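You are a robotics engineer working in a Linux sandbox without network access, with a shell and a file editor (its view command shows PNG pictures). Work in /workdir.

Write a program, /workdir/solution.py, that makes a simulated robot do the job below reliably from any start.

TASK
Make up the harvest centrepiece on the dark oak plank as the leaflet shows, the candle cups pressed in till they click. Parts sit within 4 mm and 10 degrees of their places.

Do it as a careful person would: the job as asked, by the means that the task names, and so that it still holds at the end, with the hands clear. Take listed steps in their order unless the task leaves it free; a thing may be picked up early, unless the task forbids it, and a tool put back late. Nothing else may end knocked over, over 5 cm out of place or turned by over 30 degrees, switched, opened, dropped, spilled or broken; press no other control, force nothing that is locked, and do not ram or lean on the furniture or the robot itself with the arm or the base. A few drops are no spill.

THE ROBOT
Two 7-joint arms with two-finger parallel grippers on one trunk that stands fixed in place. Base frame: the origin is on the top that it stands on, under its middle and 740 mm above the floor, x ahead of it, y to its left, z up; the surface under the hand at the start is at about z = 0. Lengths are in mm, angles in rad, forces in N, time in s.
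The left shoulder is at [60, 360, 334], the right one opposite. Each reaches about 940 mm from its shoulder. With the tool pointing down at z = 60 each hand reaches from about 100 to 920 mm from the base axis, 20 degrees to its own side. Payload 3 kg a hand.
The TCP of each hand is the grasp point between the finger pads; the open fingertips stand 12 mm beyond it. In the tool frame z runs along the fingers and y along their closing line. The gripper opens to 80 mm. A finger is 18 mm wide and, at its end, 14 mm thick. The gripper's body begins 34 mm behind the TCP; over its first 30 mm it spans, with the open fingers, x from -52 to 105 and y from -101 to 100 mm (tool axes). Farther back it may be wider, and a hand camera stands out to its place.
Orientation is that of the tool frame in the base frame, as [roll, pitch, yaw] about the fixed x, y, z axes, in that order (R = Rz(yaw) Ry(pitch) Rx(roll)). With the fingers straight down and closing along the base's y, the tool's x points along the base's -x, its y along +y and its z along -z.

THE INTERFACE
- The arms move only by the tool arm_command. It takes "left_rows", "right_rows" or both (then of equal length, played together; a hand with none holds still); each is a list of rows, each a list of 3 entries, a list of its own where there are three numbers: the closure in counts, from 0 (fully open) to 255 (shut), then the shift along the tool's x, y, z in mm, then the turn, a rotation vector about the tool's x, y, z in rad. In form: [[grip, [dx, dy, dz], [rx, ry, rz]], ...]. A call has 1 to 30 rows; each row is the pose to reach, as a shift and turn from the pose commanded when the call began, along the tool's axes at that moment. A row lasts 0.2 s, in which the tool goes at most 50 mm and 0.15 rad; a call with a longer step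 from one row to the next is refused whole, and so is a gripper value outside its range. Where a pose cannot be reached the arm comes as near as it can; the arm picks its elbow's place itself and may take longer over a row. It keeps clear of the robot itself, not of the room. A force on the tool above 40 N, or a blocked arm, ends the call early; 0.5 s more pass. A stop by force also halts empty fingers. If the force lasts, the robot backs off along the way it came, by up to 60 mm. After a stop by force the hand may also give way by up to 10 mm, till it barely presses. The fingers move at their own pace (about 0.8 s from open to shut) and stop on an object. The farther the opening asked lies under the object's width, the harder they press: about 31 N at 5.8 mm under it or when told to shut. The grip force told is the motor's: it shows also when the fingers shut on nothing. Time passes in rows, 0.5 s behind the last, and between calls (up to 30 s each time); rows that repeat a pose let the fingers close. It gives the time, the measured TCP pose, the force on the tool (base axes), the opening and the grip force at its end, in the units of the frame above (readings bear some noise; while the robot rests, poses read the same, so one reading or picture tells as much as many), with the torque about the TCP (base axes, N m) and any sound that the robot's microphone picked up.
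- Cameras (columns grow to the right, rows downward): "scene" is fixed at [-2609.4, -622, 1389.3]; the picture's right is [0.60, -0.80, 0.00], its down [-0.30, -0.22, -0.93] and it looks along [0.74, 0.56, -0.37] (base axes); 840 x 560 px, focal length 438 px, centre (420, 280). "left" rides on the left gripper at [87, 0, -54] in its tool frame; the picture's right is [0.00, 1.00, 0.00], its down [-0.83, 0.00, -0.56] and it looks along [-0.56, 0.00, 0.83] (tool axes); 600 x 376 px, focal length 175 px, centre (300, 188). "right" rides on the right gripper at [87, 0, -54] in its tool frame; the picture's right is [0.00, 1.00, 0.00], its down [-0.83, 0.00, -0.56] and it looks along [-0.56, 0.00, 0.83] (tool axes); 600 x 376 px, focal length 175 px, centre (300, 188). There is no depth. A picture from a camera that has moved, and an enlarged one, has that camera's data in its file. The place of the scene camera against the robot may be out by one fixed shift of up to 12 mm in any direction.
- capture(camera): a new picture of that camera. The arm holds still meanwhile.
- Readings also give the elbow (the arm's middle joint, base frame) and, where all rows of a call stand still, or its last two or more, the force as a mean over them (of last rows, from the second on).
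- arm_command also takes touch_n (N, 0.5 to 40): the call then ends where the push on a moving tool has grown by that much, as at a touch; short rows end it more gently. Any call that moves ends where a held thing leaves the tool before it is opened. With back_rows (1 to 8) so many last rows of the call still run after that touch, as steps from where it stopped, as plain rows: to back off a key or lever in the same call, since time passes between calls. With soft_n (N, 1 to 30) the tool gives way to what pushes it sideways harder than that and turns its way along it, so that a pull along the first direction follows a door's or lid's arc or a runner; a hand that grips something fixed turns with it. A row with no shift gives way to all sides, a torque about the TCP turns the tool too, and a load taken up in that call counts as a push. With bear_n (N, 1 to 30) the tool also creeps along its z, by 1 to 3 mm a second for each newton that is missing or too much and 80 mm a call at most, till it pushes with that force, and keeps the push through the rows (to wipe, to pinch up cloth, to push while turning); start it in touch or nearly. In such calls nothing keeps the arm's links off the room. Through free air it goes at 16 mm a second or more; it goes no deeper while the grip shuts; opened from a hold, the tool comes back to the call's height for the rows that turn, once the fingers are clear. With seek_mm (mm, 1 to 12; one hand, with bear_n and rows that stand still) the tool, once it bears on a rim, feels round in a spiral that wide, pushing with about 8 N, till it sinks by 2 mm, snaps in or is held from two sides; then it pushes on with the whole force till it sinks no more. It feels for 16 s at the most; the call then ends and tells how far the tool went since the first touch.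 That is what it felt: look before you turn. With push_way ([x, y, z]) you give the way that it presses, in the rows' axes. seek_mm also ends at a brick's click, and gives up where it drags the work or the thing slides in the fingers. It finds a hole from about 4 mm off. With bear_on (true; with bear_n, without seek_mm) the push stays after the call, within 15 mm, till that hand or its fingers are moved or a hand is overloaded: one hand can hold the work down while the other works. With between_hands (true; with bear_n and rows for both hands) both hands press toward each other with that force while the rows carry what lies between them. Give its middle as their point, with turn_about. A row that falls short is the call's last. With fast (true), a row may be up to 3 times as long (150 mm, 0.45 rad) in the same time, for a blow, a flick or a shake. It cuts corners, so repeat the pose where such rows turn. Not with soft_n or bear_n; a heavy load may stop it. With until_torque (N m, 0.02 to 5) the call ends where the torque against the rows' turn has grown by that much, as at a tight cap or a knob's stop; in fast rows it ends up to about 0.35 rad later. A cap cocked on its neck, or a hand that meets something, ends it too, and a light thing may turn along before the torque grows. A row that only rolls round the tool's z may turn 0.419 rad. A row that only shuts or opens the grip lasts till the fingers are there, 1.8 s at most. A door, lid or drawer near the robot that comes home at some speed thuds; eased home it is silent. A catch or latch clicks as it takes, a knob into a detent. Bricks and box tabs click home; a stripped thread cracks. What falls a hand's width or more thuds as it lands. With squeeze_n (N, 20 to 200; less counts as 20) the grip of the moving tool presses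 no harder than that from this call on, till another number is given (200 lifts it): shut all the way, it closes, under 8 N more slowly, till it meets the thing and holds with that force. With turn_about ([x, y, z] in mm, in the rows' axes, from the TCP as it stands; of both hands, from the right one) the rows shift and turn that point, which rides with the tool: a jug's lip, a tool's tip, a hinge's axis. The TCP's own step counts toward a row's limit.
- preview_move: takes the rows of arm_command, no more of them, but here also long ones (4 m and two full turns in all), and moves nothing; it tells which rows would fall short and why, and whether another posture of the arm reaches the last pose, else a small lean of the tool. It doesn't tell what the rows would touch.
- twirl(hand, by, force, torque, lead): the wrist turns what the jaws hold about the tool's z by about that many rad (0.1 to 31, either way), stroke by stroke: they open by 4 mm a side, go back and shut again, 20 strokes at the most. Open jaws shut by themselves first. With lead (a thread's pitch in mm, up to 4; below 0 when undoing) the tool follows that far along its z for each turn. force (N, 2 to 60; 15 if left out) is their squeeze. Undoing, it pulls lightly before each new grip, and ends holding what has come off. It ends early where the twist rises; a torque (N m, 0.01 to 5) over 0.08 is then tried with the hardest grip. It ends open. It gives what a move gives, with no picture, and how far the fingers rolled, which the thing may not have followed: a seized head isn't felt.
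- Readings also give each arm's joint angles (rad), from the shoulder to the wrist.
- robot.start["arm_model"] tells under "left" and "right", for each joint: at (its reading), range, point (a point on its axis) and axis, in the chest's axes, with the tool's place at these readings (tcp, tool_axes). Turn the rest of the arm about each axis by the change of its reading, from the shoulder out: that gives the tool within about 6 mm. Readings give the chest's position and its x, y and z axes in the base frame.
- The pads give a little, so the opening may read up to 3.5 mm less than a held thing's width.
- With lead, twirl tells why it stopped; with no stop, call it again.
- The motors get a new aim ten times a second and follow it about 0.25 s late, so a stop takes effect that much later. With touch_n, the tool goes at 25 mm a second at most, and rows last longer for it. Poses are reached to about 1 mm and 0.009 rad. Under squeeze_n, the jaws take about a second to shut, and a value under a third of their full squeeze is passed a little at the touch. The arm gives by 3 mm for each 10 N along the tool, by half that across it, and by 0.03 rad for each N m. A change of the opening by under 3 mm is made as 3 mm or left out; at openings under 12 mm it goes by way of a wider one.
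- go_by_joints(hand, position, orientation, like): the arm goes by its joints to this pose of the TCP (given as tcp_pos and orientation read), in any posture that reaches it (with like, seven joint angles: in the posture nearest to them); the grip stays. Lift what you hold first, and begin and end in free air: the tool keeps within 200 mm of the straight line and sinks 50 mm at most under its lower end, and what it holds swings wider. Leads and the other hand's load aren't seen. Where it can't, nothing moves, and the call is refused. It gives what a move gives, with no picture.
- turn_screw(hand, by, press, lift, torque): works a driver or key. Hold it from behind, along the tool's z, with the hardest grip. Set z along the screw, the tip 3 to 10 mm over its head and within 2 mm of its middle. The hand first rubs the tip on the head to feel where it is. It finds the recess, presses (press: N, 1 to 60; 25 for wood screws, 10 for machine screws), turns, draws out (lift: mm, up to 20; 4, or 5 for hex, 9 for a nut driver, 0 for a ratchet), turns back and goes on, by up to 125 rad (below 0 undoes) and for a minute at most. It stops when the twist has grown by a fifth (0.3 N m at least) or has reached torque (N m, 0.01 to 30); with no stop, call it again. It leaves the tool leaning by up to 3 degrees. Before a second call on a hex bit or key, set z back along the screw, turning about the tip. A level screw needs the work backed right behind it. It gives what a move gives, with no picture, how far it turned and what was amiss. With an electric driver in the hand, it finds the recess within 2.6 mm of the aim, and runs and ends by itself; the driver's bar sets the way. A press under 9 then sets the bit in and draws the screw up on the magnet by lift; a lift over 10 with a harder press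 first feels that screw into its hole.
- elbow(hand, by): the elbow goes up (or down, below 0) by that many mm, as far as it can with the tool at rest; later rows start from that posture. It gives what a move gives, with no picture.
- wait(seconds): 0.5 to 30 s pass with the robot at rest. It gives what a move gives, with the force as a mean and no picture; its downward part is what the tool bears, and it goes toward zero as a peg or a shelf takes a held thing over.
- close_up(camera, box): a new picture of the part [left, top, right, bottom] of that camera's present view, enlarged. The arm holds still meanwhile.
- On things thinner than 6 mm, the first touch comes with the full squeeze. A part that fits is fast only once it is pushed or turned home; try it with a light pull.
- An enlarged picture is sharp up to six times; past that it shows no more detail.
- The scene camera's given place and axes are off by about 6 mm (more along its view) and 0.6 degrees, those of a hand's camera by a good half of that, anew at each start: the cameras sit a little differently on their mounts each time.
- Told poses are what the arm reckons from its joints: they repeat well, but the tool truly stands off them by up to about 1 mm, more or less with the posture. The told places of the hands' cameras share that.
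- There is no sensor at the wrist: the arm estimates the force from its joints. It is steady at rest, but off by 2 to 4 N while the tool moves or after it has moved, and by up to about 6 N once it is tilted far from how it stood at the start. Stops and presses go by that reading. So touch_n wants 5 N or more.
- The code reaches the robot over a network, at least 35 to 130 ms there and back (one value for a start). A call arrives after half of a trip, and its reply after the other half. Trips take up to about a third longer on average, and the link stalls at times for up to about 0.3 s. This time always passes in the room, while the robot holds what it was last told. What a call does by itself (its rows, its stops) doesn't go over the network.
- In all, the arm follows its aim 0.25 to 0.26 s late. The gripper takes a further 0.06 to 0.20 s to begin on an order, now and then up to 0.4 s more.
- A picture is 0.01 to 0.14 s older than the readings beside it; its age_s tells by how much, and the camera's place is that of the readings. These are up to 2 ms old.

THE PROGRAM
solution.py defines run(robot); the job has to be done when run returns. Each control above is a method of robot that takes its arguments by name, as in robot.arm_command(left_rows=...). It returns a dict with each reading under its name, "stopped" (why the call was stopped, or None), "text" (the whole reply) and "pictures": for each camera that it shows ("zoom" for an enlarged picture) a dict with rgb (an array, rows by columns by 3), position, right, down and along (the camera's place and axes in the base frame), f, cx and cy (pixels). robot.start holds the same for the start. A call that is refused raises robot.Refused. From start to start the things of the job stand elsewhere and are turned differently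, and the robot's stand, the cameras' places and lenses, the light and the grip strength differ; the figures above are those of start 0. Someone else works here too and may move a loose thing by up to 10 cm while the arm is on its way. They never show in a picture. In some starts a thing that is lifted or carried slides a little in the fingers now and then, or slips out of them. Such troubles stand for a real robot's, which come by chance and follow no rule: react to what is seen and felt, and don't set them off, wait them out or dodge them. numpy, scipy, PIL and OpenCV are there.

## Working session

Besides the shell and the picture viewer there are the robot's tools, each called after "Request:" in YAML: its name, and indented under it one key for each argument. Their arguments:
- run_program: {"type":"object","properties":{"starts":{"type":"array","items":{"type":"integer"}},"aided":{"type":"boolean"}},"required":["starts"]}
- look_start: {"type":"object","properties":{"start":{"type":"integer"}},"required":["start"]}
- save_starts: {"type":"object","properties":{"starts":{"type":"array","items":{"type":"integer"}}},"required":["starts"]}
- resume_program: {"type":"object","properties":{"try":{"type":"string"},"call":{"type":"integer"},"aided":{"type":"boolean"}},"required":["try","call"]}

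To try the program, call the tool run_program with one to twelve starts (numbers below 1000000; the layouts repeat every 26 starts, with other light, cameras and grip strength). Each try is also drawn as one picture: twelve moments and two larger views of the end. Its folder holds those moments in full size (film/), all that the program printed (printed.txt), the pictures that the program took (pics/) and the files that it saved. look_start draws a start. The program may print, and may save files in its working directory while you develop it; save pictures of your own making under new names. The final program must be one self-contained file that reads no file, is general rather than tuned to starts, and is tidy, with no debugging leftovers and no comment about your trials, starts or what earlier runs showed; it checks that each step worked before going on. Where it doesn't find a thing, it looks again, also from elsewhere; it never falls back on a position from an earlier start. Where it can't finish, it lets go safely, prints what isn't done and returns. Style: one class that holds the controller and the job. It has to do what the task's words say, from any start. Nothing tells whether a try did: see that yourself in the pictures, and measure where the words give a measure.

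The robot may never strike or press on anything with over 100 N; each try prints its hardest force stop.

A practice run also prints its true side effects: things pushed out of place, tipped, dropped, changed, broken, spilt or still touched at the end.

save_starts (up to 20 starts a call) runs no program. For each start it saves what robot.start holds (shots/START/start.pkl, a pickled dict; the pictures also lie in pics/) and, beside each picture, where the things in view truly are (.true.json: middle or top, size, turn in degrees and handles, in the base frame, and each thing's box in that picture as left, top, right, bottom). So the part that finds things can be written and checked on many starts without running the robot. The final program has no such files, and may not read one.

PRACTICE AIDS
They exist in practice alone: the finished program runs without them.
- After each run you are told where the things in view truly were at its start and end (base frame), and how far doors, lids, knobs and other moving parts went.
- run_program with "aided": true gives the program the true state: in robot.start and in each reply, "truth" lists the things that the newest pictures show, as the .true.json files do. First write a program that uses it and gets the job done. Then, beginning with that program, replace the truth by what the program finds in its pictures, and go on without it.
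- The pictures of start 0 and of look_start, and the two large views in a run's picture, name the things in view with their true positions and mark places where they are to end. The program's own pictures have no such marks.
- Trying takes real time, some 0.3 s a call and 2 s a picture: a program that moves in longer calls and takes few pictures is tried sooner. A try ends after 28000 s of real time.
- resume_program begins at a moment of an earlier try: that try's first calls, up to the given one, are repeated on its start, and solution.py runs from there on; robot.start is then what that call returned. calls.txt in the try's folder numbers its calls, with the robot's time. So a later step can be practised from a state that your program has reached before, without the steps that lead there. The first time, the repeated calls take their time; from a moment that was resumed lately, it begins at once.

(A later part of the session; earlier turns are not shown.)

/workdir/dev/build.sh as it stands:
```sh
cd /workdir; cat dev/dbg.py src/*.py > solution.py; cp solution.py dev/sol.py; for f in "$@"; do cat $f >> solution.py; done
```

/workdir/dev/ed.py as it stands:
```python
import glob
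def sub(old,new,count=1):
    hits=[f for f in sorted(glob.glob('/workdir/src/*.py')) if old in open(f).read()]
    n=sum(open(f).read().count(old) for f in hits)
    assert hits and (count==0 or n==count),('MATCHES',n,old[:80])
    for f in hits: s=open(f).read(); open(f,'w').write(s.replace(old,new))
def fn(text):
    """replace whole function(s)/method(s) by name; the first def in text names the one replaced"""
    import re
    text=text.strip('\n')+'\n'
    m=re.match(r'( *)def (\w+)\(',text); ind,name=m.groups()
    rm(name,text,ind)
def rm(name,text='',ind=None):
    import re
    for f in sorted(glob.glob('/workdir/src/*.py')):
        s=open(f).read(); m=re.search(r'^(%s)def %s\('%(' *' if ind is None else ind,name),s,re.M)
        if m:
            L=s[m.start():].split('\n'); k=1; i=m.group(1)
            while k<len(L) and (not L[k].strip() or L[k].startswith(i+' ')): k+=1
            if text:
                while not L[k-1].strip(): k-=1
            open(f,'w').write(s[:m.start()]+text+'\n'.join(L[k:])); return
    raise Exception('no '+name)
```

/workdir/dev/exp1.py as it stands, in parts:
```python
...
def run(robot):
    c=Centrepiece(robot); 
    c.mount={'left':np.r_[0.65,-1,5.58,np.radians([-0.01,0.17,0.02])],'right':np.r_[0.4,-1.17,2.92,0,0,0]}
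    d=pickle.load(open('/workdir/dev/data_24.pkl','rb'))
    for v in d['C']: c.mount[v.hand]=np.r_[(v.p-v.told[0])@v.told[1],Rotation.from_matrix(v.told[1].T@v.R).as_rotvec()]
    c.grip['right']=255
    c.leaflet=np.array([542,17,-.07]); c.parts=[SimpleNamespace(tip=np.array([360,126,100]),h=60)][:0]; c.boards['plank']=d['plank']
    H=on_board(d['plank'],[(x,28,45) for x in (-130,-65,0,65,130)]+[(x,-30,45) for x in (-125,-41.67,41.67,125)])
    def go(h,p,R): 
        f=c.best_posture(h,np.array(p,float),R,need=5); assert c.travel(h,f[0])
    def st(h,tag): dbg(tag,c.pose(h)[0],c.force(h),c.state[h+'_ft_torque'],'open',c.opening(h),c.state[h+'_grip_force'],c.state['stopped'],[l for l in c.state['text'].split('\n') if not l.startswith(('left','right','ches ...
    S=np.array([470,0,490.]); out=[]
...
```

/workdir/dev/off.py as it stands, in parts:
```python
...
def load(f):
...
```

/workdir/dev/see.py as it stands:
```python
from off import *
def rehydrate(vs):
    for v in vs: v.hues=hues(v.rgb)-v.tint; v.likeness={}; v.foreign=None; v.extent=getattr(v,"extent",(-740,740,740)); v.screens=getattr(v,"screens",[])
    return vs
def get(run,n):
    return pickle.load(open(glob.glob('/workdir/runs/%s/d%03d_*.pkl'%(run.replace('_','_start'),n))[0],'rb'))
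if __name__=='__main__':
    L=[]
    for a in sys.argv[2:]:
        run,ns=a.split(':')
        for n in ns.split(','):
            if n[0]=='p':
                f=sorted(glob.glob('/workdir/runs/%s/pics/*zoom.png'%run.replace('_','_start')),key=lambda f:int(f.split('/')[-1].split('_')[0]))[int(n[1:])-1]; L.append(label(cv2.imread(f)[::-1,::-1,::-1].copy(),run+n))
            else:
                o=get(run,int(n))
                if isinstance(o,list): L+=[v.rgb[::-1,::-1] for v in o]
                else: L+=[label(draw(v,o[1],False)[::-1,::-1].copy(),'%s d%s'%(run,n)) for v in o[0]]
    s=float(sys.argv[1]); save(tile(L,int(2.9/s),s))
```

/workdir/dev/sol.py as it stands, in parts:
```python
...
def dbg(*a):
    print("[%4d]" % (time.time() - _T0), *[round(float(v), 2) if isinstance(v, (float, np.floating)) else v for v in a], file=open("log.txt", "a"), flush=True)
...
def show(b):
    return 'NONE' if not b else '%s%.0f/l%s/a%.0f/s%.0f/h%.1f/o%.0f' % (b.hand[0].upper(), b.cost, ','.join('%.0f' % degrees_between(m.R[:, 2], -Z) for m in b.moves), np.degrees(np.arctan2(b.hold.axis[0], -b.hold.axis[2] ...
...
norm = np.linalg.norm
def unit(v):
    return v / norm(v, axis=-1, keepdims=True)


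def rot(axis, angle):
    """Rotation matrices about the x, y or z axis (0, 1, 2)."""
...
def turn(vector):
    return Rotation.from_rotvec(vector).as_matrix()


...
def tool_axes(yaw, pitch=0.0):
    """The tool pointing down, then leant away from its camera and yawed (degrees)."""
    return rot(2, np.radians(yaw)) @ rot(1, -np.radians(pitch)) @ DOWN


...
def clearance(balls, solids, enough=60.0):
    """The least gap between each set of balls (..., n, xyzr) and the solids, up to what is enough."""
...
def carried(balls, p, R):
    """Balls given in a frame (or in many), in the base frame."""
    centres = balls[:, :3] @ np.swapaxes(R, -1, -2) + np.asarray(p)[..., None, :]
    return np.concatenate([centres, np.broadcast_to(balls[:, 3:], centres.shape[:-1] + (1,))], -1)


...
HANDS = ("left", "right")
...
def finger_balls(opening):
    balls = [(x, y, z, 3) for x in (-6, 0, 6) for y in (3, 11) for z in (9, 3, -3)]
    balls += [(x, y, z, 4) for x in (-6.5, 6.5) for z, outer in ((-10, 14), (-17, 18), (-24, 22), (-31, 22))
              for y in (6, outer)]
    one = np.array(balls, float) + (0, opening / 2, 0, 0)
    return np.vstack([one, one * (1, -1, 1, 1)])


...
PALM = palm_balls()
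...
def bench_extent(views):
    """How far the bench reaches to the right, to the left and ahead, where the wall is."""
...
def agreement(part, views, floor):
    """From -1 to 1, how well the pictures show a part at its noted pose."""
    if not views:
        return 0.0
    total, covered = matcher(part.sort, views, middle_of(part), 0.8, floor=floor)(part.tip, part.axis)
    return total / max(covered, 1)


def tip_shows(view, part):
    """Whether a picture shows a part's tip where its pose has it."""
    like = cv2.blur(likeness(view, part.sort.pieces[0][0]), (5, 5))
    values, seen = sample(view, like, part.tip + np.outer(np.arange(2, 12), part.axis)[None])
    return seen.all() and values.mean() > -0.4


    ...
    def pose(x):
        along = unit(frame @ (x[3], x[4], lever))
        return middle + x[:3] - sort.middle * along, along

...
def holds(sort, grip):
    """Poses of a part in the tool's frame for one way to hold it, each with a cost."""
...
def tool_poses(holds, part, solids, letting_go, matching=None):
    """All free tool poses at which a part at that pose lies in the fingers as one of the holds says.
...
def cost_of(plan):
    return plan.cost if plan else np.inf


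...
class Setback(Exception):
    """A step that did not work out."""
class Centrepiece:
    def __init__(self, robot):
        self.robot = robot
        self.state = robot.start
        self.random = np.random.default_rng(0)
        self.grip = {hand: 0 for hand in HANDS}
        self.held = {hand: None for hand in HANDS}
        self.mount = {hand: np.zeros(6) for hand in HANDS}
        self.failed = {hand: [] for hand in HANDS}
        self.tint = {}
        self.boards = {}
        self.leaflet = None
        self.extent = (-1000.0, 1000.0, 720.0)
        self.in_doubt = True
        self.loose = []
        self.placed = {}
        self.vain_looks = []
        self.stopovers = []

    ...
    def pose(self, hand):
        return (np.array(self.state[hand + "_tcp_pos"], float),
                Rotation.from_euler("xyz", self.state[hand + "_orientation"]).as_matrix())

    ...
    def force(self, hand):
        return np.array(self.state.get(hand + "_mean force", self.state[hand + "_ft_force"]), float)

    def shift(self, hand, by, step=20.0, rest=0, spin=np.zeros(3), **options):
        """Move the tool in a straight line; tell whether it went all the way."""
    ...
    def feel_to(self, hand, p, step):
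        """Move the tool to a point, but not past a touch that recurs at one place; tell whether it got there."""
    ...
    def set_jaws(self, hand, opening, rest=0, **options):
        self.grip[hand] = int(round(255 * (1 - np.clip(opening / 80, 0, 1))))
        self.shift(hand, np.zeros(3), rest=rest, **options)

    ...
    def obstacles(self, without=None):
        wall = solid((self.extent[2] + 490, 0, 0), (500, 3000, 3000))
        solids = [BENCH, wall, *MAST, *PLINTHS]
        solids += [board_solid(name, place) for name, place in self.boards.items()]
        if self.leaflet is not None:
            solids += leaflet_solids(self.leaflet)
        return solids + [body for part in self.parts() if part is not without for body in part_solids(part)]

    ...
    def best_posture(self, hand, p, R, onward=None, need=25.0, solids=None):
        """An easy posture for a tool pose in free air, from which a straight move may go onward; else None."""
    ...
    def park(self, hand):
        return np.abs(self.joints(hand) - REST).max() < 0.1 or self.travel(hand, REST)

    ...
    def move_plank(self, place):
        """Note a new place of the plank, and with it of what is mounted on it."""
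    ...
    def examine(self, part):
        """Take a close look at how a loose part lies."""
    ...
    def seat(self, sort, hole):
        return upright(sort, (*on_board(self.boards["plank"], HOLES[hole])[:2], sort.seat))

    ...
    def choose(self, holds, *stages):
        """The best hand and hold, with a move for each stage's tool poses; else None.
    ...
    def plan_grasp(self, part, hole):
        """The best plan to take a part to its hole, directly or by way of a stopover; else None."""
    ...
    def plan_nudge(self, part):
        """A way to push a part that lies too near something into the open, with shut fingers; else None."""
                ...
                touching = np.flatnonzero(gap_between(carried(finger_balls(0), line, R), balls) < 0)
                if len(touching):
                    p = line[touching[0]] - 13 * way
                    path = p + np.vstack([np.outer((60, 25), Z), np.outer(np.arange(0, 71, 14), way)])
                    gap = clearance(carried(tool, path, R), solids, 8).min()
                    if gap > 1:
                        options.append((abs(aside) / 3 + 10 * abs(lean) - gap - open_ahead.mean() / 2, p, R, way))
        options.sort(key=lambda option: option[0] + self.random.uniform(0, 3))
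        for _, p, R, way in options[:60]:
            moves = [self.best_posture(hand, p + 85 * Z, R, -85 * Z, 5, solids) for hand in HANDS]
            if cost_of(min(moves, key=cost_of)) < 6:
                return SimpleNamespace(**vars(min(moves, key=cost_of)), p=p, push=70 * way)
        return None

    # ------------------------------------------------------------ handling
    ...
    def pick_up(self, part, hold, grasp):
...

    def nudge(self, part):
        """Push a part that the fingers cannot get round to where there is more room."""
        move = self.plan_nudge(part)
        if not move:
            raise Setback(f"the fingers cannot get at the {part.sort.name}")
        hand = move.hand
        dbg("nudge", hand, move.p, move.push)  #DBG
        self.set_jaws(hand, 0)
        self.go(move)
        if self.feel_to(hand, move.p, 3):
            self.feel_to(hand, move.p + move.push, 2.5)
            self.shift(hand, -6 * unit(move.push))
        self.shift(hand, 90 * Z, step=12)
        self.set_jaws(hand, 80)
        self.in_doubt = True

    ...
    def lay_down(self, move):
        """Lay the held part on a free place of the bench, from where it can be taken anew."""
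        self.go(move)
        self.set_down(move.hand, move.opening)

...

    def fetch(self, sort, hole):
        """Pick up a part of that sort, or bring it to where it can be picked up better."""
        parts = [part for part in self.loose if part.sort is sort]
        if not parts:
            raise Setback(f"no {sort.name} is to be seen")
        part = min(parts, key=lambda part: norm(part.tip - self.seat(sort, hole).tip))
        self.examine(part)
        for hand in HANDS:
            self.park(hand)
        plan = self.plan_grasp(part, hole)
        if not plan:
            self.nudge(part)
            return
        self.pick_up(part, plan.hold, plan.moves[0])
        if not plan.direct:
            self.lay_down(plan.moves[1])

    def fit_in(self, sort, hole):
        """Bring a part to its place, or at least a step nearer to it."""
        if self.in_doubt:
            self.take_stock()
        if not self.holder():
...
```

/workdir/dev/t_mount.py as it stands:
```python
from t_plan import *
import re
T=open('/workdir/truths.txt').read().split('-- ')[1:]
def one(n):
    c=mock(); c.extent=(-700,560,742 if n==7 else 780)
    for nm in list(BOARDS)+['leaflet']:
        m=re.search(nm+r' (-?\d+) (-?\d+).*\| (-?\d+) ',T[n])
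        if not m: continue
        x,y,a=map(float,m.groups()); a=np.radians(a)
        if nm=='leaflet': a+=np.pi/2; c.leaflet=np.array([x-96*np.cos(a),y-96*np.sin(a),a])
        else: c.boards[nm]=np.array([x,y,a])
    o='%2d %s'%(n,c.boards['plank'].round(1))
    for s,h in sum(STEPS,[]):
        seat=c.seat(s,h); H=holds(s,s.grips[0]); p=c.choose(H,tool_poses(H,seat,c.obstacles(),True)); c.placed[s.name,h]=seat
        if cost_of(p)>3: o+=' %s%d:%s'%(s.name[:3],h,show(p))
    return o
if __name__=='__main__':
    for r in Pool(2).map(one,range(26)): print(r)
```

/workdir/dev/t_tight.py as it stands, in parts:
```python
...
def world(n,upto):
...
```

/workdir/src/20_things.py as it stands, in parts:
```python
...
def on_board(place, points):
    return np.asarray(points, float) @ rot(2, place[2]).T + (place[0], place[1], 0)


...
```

View /workdir/start0/pics/000_left.png

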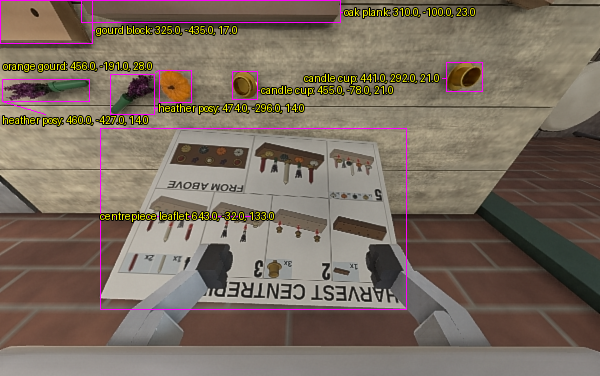

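```bash
cd /workdir && python3 -c "
import json
d=json.load(open('shots/0/pics/000_left.true.json'))
d=d if isinstance(d,list) else list(d.values())[0]
for t in d:
    if 'plank' in str(t) or 'white' in str(t): print(t)
"; awk '/^-- (2|6|10|11|22) /{f=1;print;next} /^--/{f=0} f' truths.txt | grep -v "candle cup\|posy\|short\|tall" | cut -d'|' -f1,3 | tr '\n' ';' | sed 's/ \+/ /g; s/--/\n/g'
```

```text
 2 [-2682.9, 163.8, 1231.6]; candle block 351 571 17 | -78 0 ; centrepiece leaflet 631 153 133 | -89 0 ; gourd block 325 -135 17 | -90 0 ; green gourd 182 -67 29 | 6 145 ; oak plank 296 224 23 | -90 0 ; orange gourd 186 215 28 | -61 0 ; striped gourd 327 -300 31 | -155 0 ; white gourd 200 -251 30 | 84 0 ;
 6 [-95.0, 16.0, 873.9]; candle block 308 543 17 | -89 0 ; centrepiece leaflet 641 253 133 | -93 0 ; green gourd 455 -65 29 | 117 146 ; oak plank 306 195 23 | -90 0 ; orange gourd 492 -108 23 | 72 146 ; striped gourd 351 -288 31 | 22 0 ; white gourd 232 -237 18 | -96 56 ;
 10 [-2343.5, -935.4, 1042.6]; centrepiece leaflet 585 14 133 | -78 0 ; gourd block 325 -435 17 | -90 0 ; green gourd 640 -520 28 | -134 142 ; oak plank 248 -129 23 | 19 0 ; striped gourd 434 -330 31 | 117 0 ; white gourd 281 -628 23 | 55 137 ;
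 11 [-2346.4, -1680.2, 1242.9]; candle block 368 526 17 | -94 0 ; centrepiece leaflet 621 148 133 | -90 0 ; gourd block 315 -178 17 | -88 0 ; green gourd 496 -361 28 | -174 144 ; oak plank 266 161 23 | -83 0 ; orange gourd 426 27 28 | 87 0 ; striped gourd 445 -66 31 | 40 0 ;
 22 [-93.9, 2.5, 873.3]; candle block 325 330 17 | -90 0 ; centrepiece leaflet 586 5 133 | -89 0 ; gourd block 325 -335 17 | -90 0 ; green gourd 425 -319 27 | 177 131 ; oak plank 246 105 23 | 165 0 ; orange gourd 437 -441 28 | -171 0 ; striped gourd 273 -104 31 | -174 0 ; white gourd 309 -453 42 | -170 6 ;Traceback (most recent call last):
  File "<string>", line 5, in <module>
    for t in d:
             ^
TypeError: 'float' object is not iterable
```

```bash
cd /workdir && cat > /tmp/e.py <<'E'
import sys; sys.path.insert(0,'/workdir/dev')
from ed import *
sub('''                return SimpleNamespace(**vars(min(moves, key=cost_of)), p=p, push=70 * way)
        return None
''','''                return SimpleNamespace(**vars(min(moves, key=cost_of)), p=p, push=70 * way)
        return None
@@@''')
sub('''        for _, p, R, way in options[:60]:
            moves = [self.best_posture(hand, p + 85 * Z, R, -85 * Z, 5, solids) for hand in HANDS]
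            if cost_of(min(moves, key=cost_of)) < 6:
                return SimpleNamespace(**vars(min(moves, key=cost_of)), p=p, push=70 * way)
        return None
@@@''','''        return self.first_in_reach([(p, R, 70 * way) for _, p, R, way in options[:60]], solids)

    def plan_slide(self):
        """A way to slide the plank back a little, with open fingers on its front; else None."""
        place, solids = self.boards["plank"], self.obstacles()
        along, back, _ = rot(2, place[2]).T
        rear = np.column_stack([on_board(place, np.linspace((-170, 70, 20), (170, 70, 20), 50)), np.full(50, 3)])
        gaps = clearance(carried(rear, np.outer(np.arange(0, 36, 3), back), np.eye(3)), solids)
        length = 3 * np.cumprod(gaps > 0).sum()
        tool, options = np.vstack([finger_balls(80), PALM + (0, 0, 0, 5)]), []
        for aside, lean, yaw in itertools.product((0, -25, 25), (0.35, 0.6, 0.1), (90, -90)):
            p, R = on_board(place, (aside, -80, 26)), turn(along * lean) @ tool_axes(np.degrees(place[2]) + yaw)
            if length > 10 and clearance(carried(tool, p + [3 * back, 0 * Z, 25 * Z, 55 * Z], R), solids).min() > 1:
                options.append((p, R, (length + 7) * back))
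        return self.first_in_reach(options, solids)

    def first_in_reach(self, pushes, solids):
        """A move for the first of these pushes, each a tool pose and a shift, that an arm can make; else None."""
        for p, R, push in pushes:
            move = min((self.best_posture(hand, p + 85 * Z, R, -85 * Z, 5, solids) for hand in HANDS), key=cost_of)
            if cost_of(move) < 6:
                return SimpleNamespace(**vars(move), p=p, push=push)
        return None

    def cramped(self, part, hole):
        """Whether the hands have hardly any room at a hole, as close to an arm's base."""
        proper = holds(part.sort, part.sort.grips[0])
        mounting = tool_poses(proper, self.seat(part.sort, hole), self.obstacles(part), True)
        return cost_of(self.choose(proper, mounting)) > 8
''')
fn('''    def nudge(self, move, opening, force):
        """Push something along the bench with the fingers, no harder than that."""
        hand = move.hand
        dbg("shove", hand, move.p, move.push)  #DBG
        self.in_doubt = True
        self.set_jaws(hand, opening)
        self.go(move)
        if self.feel_to(hand, move.p, 3):
            self.shift(hand, move.push, step=2.5, touch_n=force)
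            dbg("shoved", self.pose(hand)[0] - move.p, self.force(hand))  #DBG
            self.shift(hand, -8 * unit(move.push))
        self.shift(hand, 90 * Z, step=12)
        self.set_jaws(hand, 80)
''')
sub('def nudge(','def shove(')
fn('''    def fetch(self, sort, hole):
        """Pick up a part of that sort, or else make more room for that: at its hole or where it lies."""
        parts = [part for part in self.loose if part.sort is sort]
        if not parts:
            raise Setback(f"no {sort.name} is to be seen")
        part = min(parts, key=lambda part: norm(part.tip - self.seat(sort, hole).tip))
        self.examine(part)
        for hand in HANDS:
            self.park(hand)
        if not self.plank_slid and self.cramped(part, hole) and (move := self.plan_slide()):
            self.shove(move, 80, 25)
            self.plank_slid = True
        elif plan := self.plan_grasp(part, hole):
            self.pick_up(part, plan.hold, plan.moves[0])
            if not plan.direct:
                self.lay_down(plan.moves[1])
        elif move := self.plan_nudge(part):
            self.shove(move, 0, 8)
        else:
            raise Setback(f"the fingers cannot get at the {sort.name}")
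''')
sub('        self.in_doubt = True\n        self.loose = []\n','        self.in_doubt = True\n        self.plank_slid = False\n        self.loose = []\n')
E
python3 /tmp/e.py && sh dev/build.sh && cd dev && cat > t_slide.py <<'E'
from t_tight import *
def go(a):
    n,h=a; c,s=world(n,h); m=c.plan_slide(); o='%d %s'%(n,m and (m.hand,round(m.cost,1),m.push.round()))
    if m:
        c.move_plank(c.boards['plank']+(m.push-7*unit(m.push))); H=holds(s,s.grips[0]); o+=show(c.choose(H,tool_poses(H,c.seat(s,h),c.obstacles(),True)))
    return o
if __name__=='__main__':
    for r in Pool(2).map(go,[(10,5),(11,5),(22,8),(2,5),(6,5)]): print(r)
E
python3 t_slide.py
```

```text
10 ('left', np.float64(2.2), array([-14.,  41.,   0.]))L6/l0/a0/s0/h0.0/o12/w46
11 ('right', np.float64(3.3), array([43.,  5.,  0.]))L8/l8/a-8/s0/h0.1/o12/w46
22 ('right', np.float64(1.3), array([-11., -42.,   0.]))R3/l0/a0/s0/h0.1/o12/w46
2 None
6 ('right', np.float64(2.0), array([43.,  0.,  0.]))R6/l0/a0/s0/h0.1/o12/w46
```

```bash
cd /workdir && cat > /tmp/e.py <<'E'
import sys; sys.path.insert(0,'/workdir/dev')
from ed import *
sub('itertools.product((0, -25, 25), (0.35','itertools.product((0, -20, 20, -40, 40), (0.35')
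sub('''            if cost_of(move) < 6:
                return SimpleNamespace(**vars(move), p=p, push=push)''','''            if cost_of(move) < 8:
                return SimpleNamespace(**vars(move), p=p, push=push)''')
E
python3 /tmp/e.py && sh dev/build.sh && cd dev && python3 t_slide.py; python3 -m pyflakes sol.py 2>&1 | head; cat > t_ext.py <<'E'
from see import *
for r in ('019_33','019_24','019_12'):
    print(bench_extent(rehydrate(get(r,1))))
vs,p=get('019_39',31); rehydrate(vs); print([tip_shows(v,p) for v in vs], agreement(p,vs,0))
E
python3 t_ext.py
```

```text
10 ('left', np.float64(2.2), array([-14.,  41.,   0.]))L6/l0/a0/s0/h0.0/o12/w46
11 ('right', np.float64(3.3), array([43.,  5.,  0.]))L8/l8/a-8/s0/h0.1/o12/w46
22 ('right', np.float64(1.3), array([-11., -42.,   0.]))R3/l0/a0/s0/h0.1/o12/w46
2 ('left', np.float64(7.0), array([43.,  0.,  0.]))L6/l8/a-8/s0/h0.6/o12/w46
6 ('right', np.float64(2.0), array([43.,  0.,  0.]))R6/l0/a0/s0/h0.1/o12/w46
python3.13: No module named pyflakes
(np.float64(-685.0), np.float64(585.0), np.float64(720.0))
(np.float64(-535.0), np.float64(725.0), np.float64(720.0))
(np.float64(-530.0), np.float64(730.0), np.float64(720.0))
[np.True_, np.False_] -0.25095492005465747
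```

Request:
run_program:
  starts: [36,37,28,48,39,12,26,27,30,31]

```text
start 36: the program ran to its end; ended at 2212 s after 922 calls; force stops 0; side effects: none; picture: runs/025_start36/film.png
truly, at the start (base frame, mm): oak plank middle [248.0, -129.0, 23.0], turned 19.0 degrees; tall candle middle [252.0, 195.0, 83.0], turned -108.0 degrees; short candle middle [206.0, 52.0, 63.0], turned -108.0 degrees; white gourd middle [281.0, -628.0, 23.0], turned 55.0 degrees; orange gourd middle [224.0, -365.0, 28.0], turned -83.0 degrees; green gourd middle [640.0, -520.0, 28.0], turned -134.0 degrees; striped gourd middle [434.0, -330.0, 31.0], turned 117.0 degrees; heather posy middle [391.0, -633.0, 14.0], turned 148.0 degrees; heather posy middle [576.0, -406.0, 14.0], turned -57.0 degrees; candle cup middle [320.0, 392.0, 21.0], turned -177.0 degrees; candle cup middle [359.0, 50.0, 21.0], turned 105.0 degrees; centrepiece leaflet middle [585.0, 14.0, 133.0], turned -78.0 degrees; gourd block middle [325.0, -435.0, 17.0], turned -90.0 degrees
truly, at the end (base frame, mm): oak plank middle [237.0, -99.0, 23.0], turned 19.0 degrees; short candle middle [351.0, -30.0, 107.0], turned -61.0 degrees; tall candle middle [228.0, -73.0, 127.0], turned -9.0 degrees; short candle middle [106.0, -116.0, 107.0], turned 1.0 degrees; white gourd middle [309.0, 381.0, 18.0], turned 104.0 degrees; orange gourd middle [224.0, -365.0, 28.0], turned -83.0 degrees; green gourd middle [640.0, -520.0, 28.0], turned -134.0 degrees; striped gourd middle [434.0, -330.0, 31.0], turned 117.0 degrees; heather posy middle [295.0, -54.0, 81.0], turned 94.0 degrees; heather posy middle [164.0, -100.0, 81.0], turned -55.0 degrees; candle cup middle [351.0, -30.0,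 51.0], turned -146.0 degrees; candle cup middle [228.0, -73.0, 51.0], turned 105.0 degrees; candle cup middle [105.0, -115.0, 51.0], turned 132.0 degrees
Looking again: the white gourd is not in the fingers.
Not done: the white gourd in hole 6, the orange gourd in hole 7, the green gourd in hole 8, the striped gourd in hole 9.

start 37: the program ran to its end; ended at 1706 s after 665 calls; force stops 0; side effects: none; picture: runs/025_start37/film.png
truly, at the start (base frame, mm): oak plank middle [266.0, 161.0, 23.0], turned -83.0 degrees; short candle middle [403.0, 523.0, 63.0], turned -94.0 degrees; tall candle middle [408.0, 598.0, 83.0], turned -94.0 degrees; short candle middle [398.0, 449.0, 63.0], turned -94.0 degrees; orange gourd middle [426.0, 27.0, 28.0], turned 87.0 degrees; green gourd middle [496.0, -361.0, 28.0], turned -174.0 degrees; striped gourd middle [445.0, -66.0, 31.0], turned 40.0 degrees; heather posy middle [480.0, -216.0, 14.0], turned -24.0 degrees; heather posy middle [107.0, -199.0, 14.0], turned 82.0 degrees; candle cup middle [408.0, 243.0, 21.0], turned 13.0 degrees; candle cup middle [454.0, 356.0, 21.0], turned -92.0 degrees; centrepiece leaflet middle [621.0, 148.0, 133.0], turned -90.0 degrees; gourd block middle [315.0, -178.0, 17.0], turned -88.0 degrees; candle block middle [368.0, 526.0, 17.0], turned -94.0 degrees
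truly, at the end (base frame, mm): oak plank middle [266.0, 161.0, 23.0], turned -83.0 degrees; short candle middle [403.0, 523.0, 63.0], turned -94.0 degrees; tall candle middle [408.0, 598.0, 83.0], turned -94.0 degrees; short candle middle [398.0, 449.0, 63.0], turned -94.0 degrees; white gourd middle [163.0, -245.0, 23.0], turned 171.0 degrees; orange gourd middle [426.0, 27.0, 28.0], turned 87.0 degrees; green gourd middle [496.0, -361.0, 28.0], turned -174.0 degrees; striped gourd middle [445.0, -66.0, 31.0], turned 40.0 degrees; heather posy middle [282.0, 225.0, 81.0], turned -75.0 degrees; heather posy middle [-14.0, -190.0, 14.0], turned 71.0 degrees; candle cup middle [310.0, 36.0, 51.0], turned -81.0 degrees; candle cup middle [277.0, 294.0, 50.0], turned 75.0 degrees; candle cup middle [294.0, 165.0, 51.0], turned -105.0 degrees
Looking again: the heather posy is not where it was.
Looking again: the cameras cannot be brought over the bench.
Looking again: the heather posy is not where it was.
Looking again: the heather posy is not where it was.
Looking again: the heather posy is not where it was.
Looking again: the heather posy is not where it was.
Looking again: the heather posy is not where it was.
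Looking again: no heather posy is to be seen.
Not done: the heather posy in hole 4, the tall candle in hole 3, the short candle in hole 1, the short candle in hole 5, the white gourd in hole 6, the orange gourd in hole 7, the green gourd in hole 8, the striped gourd in hole 9.

start 28: the program ran to its end; ended at 1710 s after 903 calls; force stops 0; side effects: cp green broken; picture: runs/025_start28/film.png
truly, at the start (base frame, mm): oak plank middle [296.0, 225.0, 23.0], turned -90.0 degrees; short candle middle [385.0, 578.0, 63.0], turned -78.0 degrees; tall candle middle [370.0, 652.0, 83.0], turned -78.0 degrees; short candle middle [400.0, 505.0, 63.0], turned -78.0 degrees; white gourd middle [200.0, -251.0, 30.0], turned 84.0 degrees; orange gourd middle [186.0, 215.0, 28.0], turned -61.0 degrees; green gourd middle [182.0, -67.0, 29.0], turned 6.0 degrees; striped gourd middle [327.0, -300.0, 31.0], turned -155.0 degrees; heather posy middle [104.0, -63.0, 14.0], turned 2.0 degrees; heather posy middle [438.0, 23.0, 14.0], turned 54.0 degrees; candle cup middle [243.0, 679.0, 21.0], turned -38.0 degrees; candle cup middle [471.0, 468.0, 21.0], turned -127.0 degrees; centrepiece leaflet middle [631.0, 153.0, 133.0], turned -89.0 degrees; candle block middle [351.0, 571.0, 17.0], turned -78.0 degrees; gourd block middle [325.0, -135.0, 17.0], turned -90.0 degrees
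truly, at the end (base frame, mm): oak plank middle [326.0, 225.0, 23.0], turned -89.0 degrees; short candle middle [356.0, 95.0, 107.0], turned -172.0 degrees; tall candle middle [353.0, 225.0, 127.0], turned -108.0 degrees; short candle middle [351.0, 355.0, 107.0], turned -18.0 degrees; white gourd middle [294.0, 349.0, 53.0], turned -166.0 degrees; orange gourd middle [295.0, 267.0, 51.0], turned -140.0 degrees; green gourd middle [297.0, 182.0, 58.0], turned 23.0 degrees; striped gourd middle [298.0, 99.0, 54.0], turned -35.0 degrees; heather posy middle [351.0, 156.0, 81.0], turned 76.0 degrees; heather posy middle [349.0, 286.0, 81.0], turned -53.0 degrees; candle cup middle [356.0, 95.0, 51.0], turned -53.0 degrees; candle cup middle [354.0, 225.0, 51.0], turned 121.0 degrees; candle cup middle [352.0, 355.0, 51.0], turned -119.0 degrees

start 48: the program ran to its end; ended at 2026 s after 974 calls; force stops 0; side effects: none; picture: runs/025_start48/film.png
truly, at the start (base frame, mm): oak plank middle [246.0, 105.0, 23.0], turned 165.0 degrees; short candle middle [360.0, 330.0, 63.0], turned -90.0 degrees; tall candle middle [360.0, 405.0, 83.0], turned -90.0 degrees; short candle middle [360.0, 255.0, 63.0], turned -90.0 degrees; white gourd middle [309.0, -453.0, 42.0], turned -170.0 degrees; orange gourd middle [437.0, -441.0, 28.0], turned -171.0 degrees; green gourd middle [425.0, -319.0, 27.0], turned 177.0 degrees; striped gourd middle [273.0, -104.0, 31.0], turned -174.0 degrees; heather posy middle [476.0, -357.0, 14.0], turned -49.0 degrees; heather posy middle [175.0, -237.0, 14.0], turned 7.0 degrees; candle cup middle [357.0, 493.0, 21.0], turned 176.0 degrees; candle cup middle [198.0, 315.0, 21.0], turned 2.0 degrees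; candle cup middle [448.0, 439.0, 21.0], turned 37.0 degrees; centrepiece leaflet middle [586.0, 5.0, 133.0], turned -89.0 degrees; candle block middle [325.0, 330.0, 17.0], turned -90.0 degrees
truly, at the end (base frame, mm): oak plank middle [238.0, 77.0, 23.0], turned 165.0 degrees; short candle middle [105.0, 84.0, 106.0], turned 165.0 degrees; tall candle middle [231.0, 51.0, 127.0], turned -131.0 degrees; short candle middle [356.0, 17.0, 106.0], turned -50.0 degrees; white gourd middle [366.0, 74.0, 53.0], turned -128.0 degrees; orange gourd middle [286.0, 96.0, 51.0], turned -90.0 degrees; green gourd middle [206.0, 117.0, 58.0], turned 23.0 degrees; striped gourd middle [126.0, 139.0, 54.0], turned 7.0 degrees; heather posy middle [164.0, 64.0, 81.0], turned -19.0 degrees; heather posy middle [297.0, 28.0, 81.0], turned 150.0 degrees; candle cup middle [105.0, 84.0, 50.0], turned 86.0 degrees; candle cup middle [356.0, 16.0, 50.0], turned -67.0 degrees; candle cup middle [231.0, 50.0, 51.0], turned -54.0 degrees

start 39: the program ran to its end; ended at 1974 s after 992 calls; force stops 0; side effects: none; picture: runs/025_start39/film.png
truly, at the start (base frame, mm): oak plank middle [307.0, 97.0, 23.0], turned -91.0 degrees; short candle middle [321.0, 418.0, 63.0], turned -83.0 degrees; tall candle middle [312.0, 493.0, 83.0], turned -83.0 degrees; short candle middle [330.0, 344.0, 63.0], turned -83.0 degrees; white gourd middle [183.0, -39.0, 30.0], turned 169.0 degrees; orange gourd middle [433.0, -122.0, 28.0], turned 112.0 degrees; green gourd middle [469.0, 8.0, 29.0], turned 137.0 degrees; striped gourd middle [197.0, 56.0, 31.0], turned 23.0 degrees; heather posy middle [479.0, -247.0, 14.0], turned 48.0 degrees; heather posy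 middle [283.0, -424.0, 14.0], turned 44.0 degrees; candle cup middle [249.0, 571.0, 21.0], turned -147.0 degrees; candle cup middle [215.0, 309.0, 17.0], turned -100.0 degrees; candle cup middle [458.0, 490.0, 21.0], turned -31.0 degrees; centrepiece leaflet middle [612.0, 128.0, 133.0], turned -87.0 degrees; gourd block middle [325.0, -235.0, 17.0], turned -90.0 degrees; candle block middle [286.0, 414.0, 17.0], turned -83.0 degrees
truly, at the end (base frame, mm): oak plank middle [307.0, 97.0, 23.0], turned -91.0 degrees; short candle middle [333.0, -34.0, 107.0], turned -161.0 degrees; tall candle middle [335.0, 97.0, 127.0], turned -83.0 degrees; short candle middle [336.0, 227.0, 107.0], turned -52.0 degrees; white gourd middle [278.0, 222.0, 53.0], turned 179.0 degrees; orange gourd middle [277.0, 140.0, 51.0], turned -101.0 degrees; green gourd middle [276.0, 56.0, 58.0], turned 41.0 degrees; striped gourd middle [275.0, -27.0, 54.0], turned 13.0 degrees; heather posy middle [336.0, 162.0, 81.0], turned -83.0 degrees; heather posy middle [334.0, 32.0, 81.0], turned -85.0 degrees; candle cup middle [333.0, -33.0, 51.0], turned 143.0 degrees; candle cup middle [336.0, 227.0, 51.0], turned -132.0 degrees; candle cup middle [335.0, 97.0, 51.0], turned -93.0 degrees
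Looking again: the white gourd is not where it was.
Looking again: the white gourd is not in the fingers.

start 12: the program ran to its end; ended at 2083 s after 948 calls; force stops 0; side effects: none; picture: runs/025_start12/film.png
truly, at the start (base frame, mm): oak plank middle [182.0, 165.0, 23.0], turned 3.0 degrees; short candle middle [327.0, 427.0, 63.0], turned -89.0 degrees; tall candle middle [325.0, 502.0, 83.0], turned -89.0 degrees; short candle middle [328.0, 352.0, 63.0], turned -89.0 degrees; white gourd middle [332.0, -392.0, 30.0], turned -53.0 degrees; orange gourd middle [155.0, -157.0, 28.0], turned -77.0 degrees; green gourd middle [255.0, -67.0, 20.0], turned -156.0 degrees; striped gourd middle [369.0, 26.0, 31.0], turned -72.0 degrees; heather posy middle [178.0, 30.0, 14.0], turned -3.0 degrees; heather posy middle [418.0, -336.0, 14.0], turned 137.0 degrees; candle cup middle [404.0, 355.0, 21.0], turned -140.0 degrees; candle cup middle [260.0, 310.0, 39.0], turned -137.0 degrees; centrepiece leaflet middle [584.0, 188.0, 133.0], turned -85.0 degrees; candle block middle [292.0, 426.0, 17.0], turned -89.0 degrees
truly, at the end (base frame, mm): oak plank middle [182.0, 165.0, 23.0], turned 3.0 degrees; short candle middle [311.0, 199.0, 107.0], turned -128.0 degrees; tall candle middle [181.0, 193.0, 127.0], turned -160.0 degrees; short candle middle [51.0, 187.0, 107.0], turned -91.0 degrees; white gourd middle [59.0, 129.0, 53.0], turned -126.0 degrees; green gourd middle [226.0, 138.0, 58.0], turned 65.0 degrees; striped gourd middle [309.0, 141.0, 54.0], turned -22.0 degrees; heather posy middle [111.0, 194.0, 81.0], turned -102.0 degrees; heather posy middle [246.0, 194.0, 81.0], turned -85.0 degrees; candle cup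 middle [181.0, 193.0, 51.0], turned -160.0 degrees; candle cup middle [51.0, 187.0, 51.0], turned 144.0 degrees; candle cup middle [311.0, 200.0, 51.0], turned 133.0 degrees
Looking again: the white gourd is not where it was.

start 26: the program ran to its end; ended at 1886 s after 971 calls; force stops 0; side effects: none; picture: runs/025_start26/film.png
truly, at the start (base frame, mm): oak plank middle [310.0, -100.0, 23.0], turned -90.0 degrees; short candle middle [301.0, 265.0, 63.0], turned -104.0 degrees; tall candle middle [319.0, 338.0, 83.0], turned -104.0 degrees; short candle middle [283.0, 193.0, 63.0], turned -104.0 degrees; white gourd middle [207.0, -531.0, 30.0], turned 167.0 degrees; orange gourd middle [456.0, -191.0, 28.0], turned 14.0 degrees; green gourd middle [222.0, -129.0, 27.0], turned -79.0 degrees; striped gourd middle [282.0, -611.0, 31.0], turned -96.0 degrees; heather posy middle [460.0, -427.0, 14.0], turned 9.0 degrees; heather posy middle [474.0, -296.0, 14.0], turned -122.0 degrees; candle cup middle [441.0, 292.0, 21.0], turned 160.0 degrees; candle cup middle [455.0, -78.0, 21.0], turned -109.0 degrees; centrepiece leaflet middle [643.0, -32.0, 133.0], turned -94.0 degrees; gourd block middle [325.0, -435.0, 17.0], turned -90.0 degrees
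truly, at the end (base frame, mm): oak plank middle [310.0, -100.0, 23.0], turned -90.0 degrees; short candle middle [339.0, -229.0, 106.0], turned 57.0 degrees; tall candle middle [338.0, -99.0, 126.0], turned 29.0 degrees; short candle middle [339.0, 30.0, 107.0], turned -123.0 degrees; white gourd middle [280.0, 25.0, 53.0], turned -33.0 degrees; orange gourd middle [280.0, -58.0, 51.0], turned 24.0 degrees; green gourd middle [280.0, -142.0, 58.0], turned -93.0 degrees; striped gourd middle [280.0, -225.0, 54.0], turned 174.0 degrees; heather posy middle [333.0, -162.0, 81.0], turned -75.0 degrees; heather posy middle [334.0, -39.0, 81.0], turned -5.0 degrees; candle cup middle [338.0, -230.0, 50.0], turned -151.0 degrees; candle cup middle [338.0, -100.0, 50.0], turned 6.0 degrees; candle cup middle [338.0, 30.0, 51.0], turned 84.0 degrees
Looking again: the candle cup is not where it was.

start 27: the program ran to its end; ended at 1322 s after 610 calls; force stops 0; side effects: none; picture: runs/025_start27/film.png
truly, at the start (base frame, mm): oak plank middle [292.0, -54.0, 23.0], turned -147.0 degrees; short candle middle [360.0, 230.0, 63.0], turned -90.0 degrees; tall candle middle [360.0, 305.0, 83.0], turned -90.0 degrees; short candle middle [360.0, 155.0, 63.0], turned -90.0 degrees; white gourd middle [438.0, -447.0, 30.0], turned -67.0 degrees; orange gourd middle [213.0, -279.0, 28.0], turned 93.0 degrees; green gourd middle [302.0, -571.0, 29.0], turned -169.0 degrees; striped gourd middle [429.0, -250.0, 31.0], turned -22.0 degrees; heather posy middle [552.0, -407.0, 14.0], turned -52.0 degrees; candle cup middle [397.0, 380.0, 21.0], turned 10.0 degrees; candle cup middle [210.0, 160.0, 21.0], turned 72.0 degrees; candle cup middle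 [197.0, 237.0, 21.0], turned 18.0 degrees; centrepiece leaflet middle [630.0, -54.0, 133.0], turned -90.0 degrees; gourd block middle [325.0, -435.0, 17.0], turned -90.0 degrees
truly, at the end (base frame, mm): oak plank middle [292.0, -54.0, 23.0], turned -147.0 degrees; short candle middle [360.0, 230.0, 63.0], turned -90.0 degrees; tall candle middle [360.0, 305.0, 83.0], turned -90.0 degrees; short candle middle [360.0, 155.0, 63.0], turned -90.0 degrees; white gourd middle [438.0, -447.0, 30.0], turned -67.0 degrees; orange gourd middle [213.0, -279.0, 28.0], turned 93.0 degrees; green gourd middle [302.0, -571.0, 29.0], turned -169.0 degrees; striped gourd middle [429.0, -250.0, 31.0], turned -22.0 degrees; heather posy middle [204.0, -454.0, 14.0], turned -20.0 degrees; heather posy middle [360.0, -42.0, 81.0], turned 144.0 degrees; candle cup middle [199.0, -149.0, 51.0], turned 59.0 degrees; candle cup middle [416.0, -7.0, 51.0], turned 133.0 degrees; candle cup middle [307.0, -78.0, 51.0], turned 98.0 degrees
Looking again: the fingers cannot get at the heather posy.
Looking again: the fingers cannot get at the heather posy.
Looking again: the fingers cannot get at the heather posy.
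Looking again: the fingers cannot get at the heather posy.
Looking again: the fingers cannot get at the heather posy.
Looking again: the fingers cannot get at the heather posy.
Looking again: the fingers cannot get at the heather posy.
Looking again: the fingers cannot get at the heather posy.
Looking again: the fingers cannot get at the heather posy.
Looking again: the fingers cannot get at the heather posy.
Looking again: the fingers cannot get at the heather posy.
Not done: the heather posy in hole 4, the tall candle in hole 3, the short candle in hole 1, the short candle in hole 5, the white gourd in hole 6, the orange gourd in hole 7, the green gourd in hole 8, the striped gourd in hole 9.

start 30: the program ran to its end; ended at 1958 s after 1040 calls; force stops 0; side effects: none; picture: runs/025_start30/film.png
truly, at the start (base frame, mm): oak plank middle [309.0, 193.0, 23.0], turned -134.0 degrees; short candle middle [329.0, 493.0, 63.0], turned -92.0 degrees; tall candle middle [332.0, 568.0, 83.0], turned -92.0 degrees; short candle middle [327.0, 418.0, 63.0], turned -92.0 degrees; white gourd middle [462.0, -198.0, 30.0], turned -33.0 degrees; orange gourd middle [376.0, -42.0, 17.0], turned 177.0 degrees; striped gourd middle [442.0, -318.0, 31.0], turned 35.0 degrees; candle cup middle [456.0, 450.0, 21.0], turned -43.0 degrees; candle cup middle [321.0, 649.0, 21.0], turned -144.0 degrees; candle cup middle [451.0, 558.0, 21.0], turned -38.0 degrees; centrepiece leaflet middle [632.0, 197.0, 133.0], turned -91.0 degrees; candle block middle [294.0, 494.0, 17.0], turned -92.0 degrees; gourd block middle [325.0, -185.0, 17.0], turned -90.0 degrees
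truly, at the end (base frame, mm): oak plank middle [309.0, 193.0, 23.0], turned -134.0 degrees; short candle middle [237.0, 80.0, 106.0], turned 147.0 degrees; tall candle middle [329.0, 173.0, 127.0], turned -141.0 degrees; short candle middle [419.0, 267.0, 107.0], turned -3.0 degrees; orange gourd middle [317.0, 244.0, 51.0], turned 42.0 degrees; green gourd middle [396.0, -582.0, 21.0], turned 80.0 degrees; striped gourd middle [442.0, -318.0, 31.0], turned 35.0 degrees; heather posy middle [372.0, 219.0, 81.0], turned -140.0 degrees; heather posy middle [285.0, 124.0, 81.0], turned -115.0 degrees; candle cup middle [420.0, 266.0, 51.0], turned -54.0 degrees; candle cup middle [238.0, 80.0, 50.0], turned 107.0 degrees; candle cup middle [329.0, 173.0, 51.0], turned 71.0 degrees
Looking again: the green gourd can be neither mounted nor laid down as it is held.
Looking again: the green gourd can be neither mounted nor laid down as it is held.
Looking again: the green gourd can be neither mounted nor laid down as it is held.
Looking again: the green gourd can be neither mounted nor laid down as it is held.
Looking again: the green gourd can be neither mounted nor laid down as it is held.
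Looking again: the green gourd can be neither mounted nor laid down as it is held.
Looking again: the green gourd can be neither mounted nor laid down as it is held.
Looking again: the green gourd can be neither mounted nor laid down as it is held.
Looking again: the green gourd can be neither mounted nor laid down as it is held.
Looking again: the green gourd can be neither mounted nor laid down as it is held.
While letting go: the green gourd can be neither mounted nor laid down as it is held.
Not done: the green gourd in hole 8, the striped gourd in hole 9.

start 31: the program ran to its end; ended at 2111 s after 1087 calls; force stops 0; side effects: cp green broken; picture: runs/025_start31/film.png
truly, at the start (base frame, mm): oak plank middle [291.0, 160.0, 23.0], turned -148.0 degrees; short candle middle [242.0, 536.0, 63.0], turned -72.0 degrees; tall candle middle [219.0, 607.0, 83.0], turned -72.0 degrees; short candle middle [266.0, 464.0, 63.0], turned -72.0 degrees; white gourd middle [521.0, -275.0, 30.0], turned 129.0 degrees; orange gourd middle [461.0, -79.0, 28.0], turned -104.0 degrees; green gourd middle [158.0, 12.0, 29.0], turned -40.0 degrees; heather posy middle [271.0, -355.0, 14.0], turned -106.0 degrees; heather posy middle [544.0, -184.0, 14.0], turned 49.0 degrees; candle cup middle [430.0, 401.0, 21.0], turned 49.0 degrees; candle cup middle [188.0, 651.0, 17.0], turned 25.0 degrees; candle cup middle [105.0, 627.0, 21.0], turned 54.0 degrees; centrepiece leaflet middle [611.0, 293.0, 133.0], turned -94.0 degrees; candle block middle [209.0, 525.0, 17.0], turned -72.0 degrees
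truly, at the end (base frame, mm): oak plank middle [291.0, 160.0, 23.0], turned -148.0 degrees; short candle middle [196.0, 68.0, 107.0], turned 128.0 degrees; tall candle middle [306.0, 135.0, 127.0], turned -134.0 degrees; short candle middle [415.0, 204.0, 106.0], turned -63.0 degrees; white gourd middle [381.0, 251.0, 53.0], turned 145.0 degrees; orange gourd middle [311.0, 207.0, 51.0], turned -14.0 degrees; green gourd middle [576.0, 634.0, 19.0], turned 6.0 degrees; striped gourd middle [185.0, -186.0, 31.0], turned 17.0 degrees; heather posy middle [248.0, 100.0, 81.0], turned 144.0 degrees; heather posy middle [356.0, 171.0, 81.0], turned -123.0 degrees; candle cup middle [416.0, 205.0, 50.0], turned 23.0 degrees; candle cup middle [306.0, 136.0, 51.0], turned 44.0 degrees; candle cup middle [196.0, 67.0, 51.0], turned -101.0 degrees
Looking again: the white gourd is not where it was.
Looking again: the green gourd is not where it was.
Not done: the green gourd in hole 8, the striped gourd in hole 9.
```

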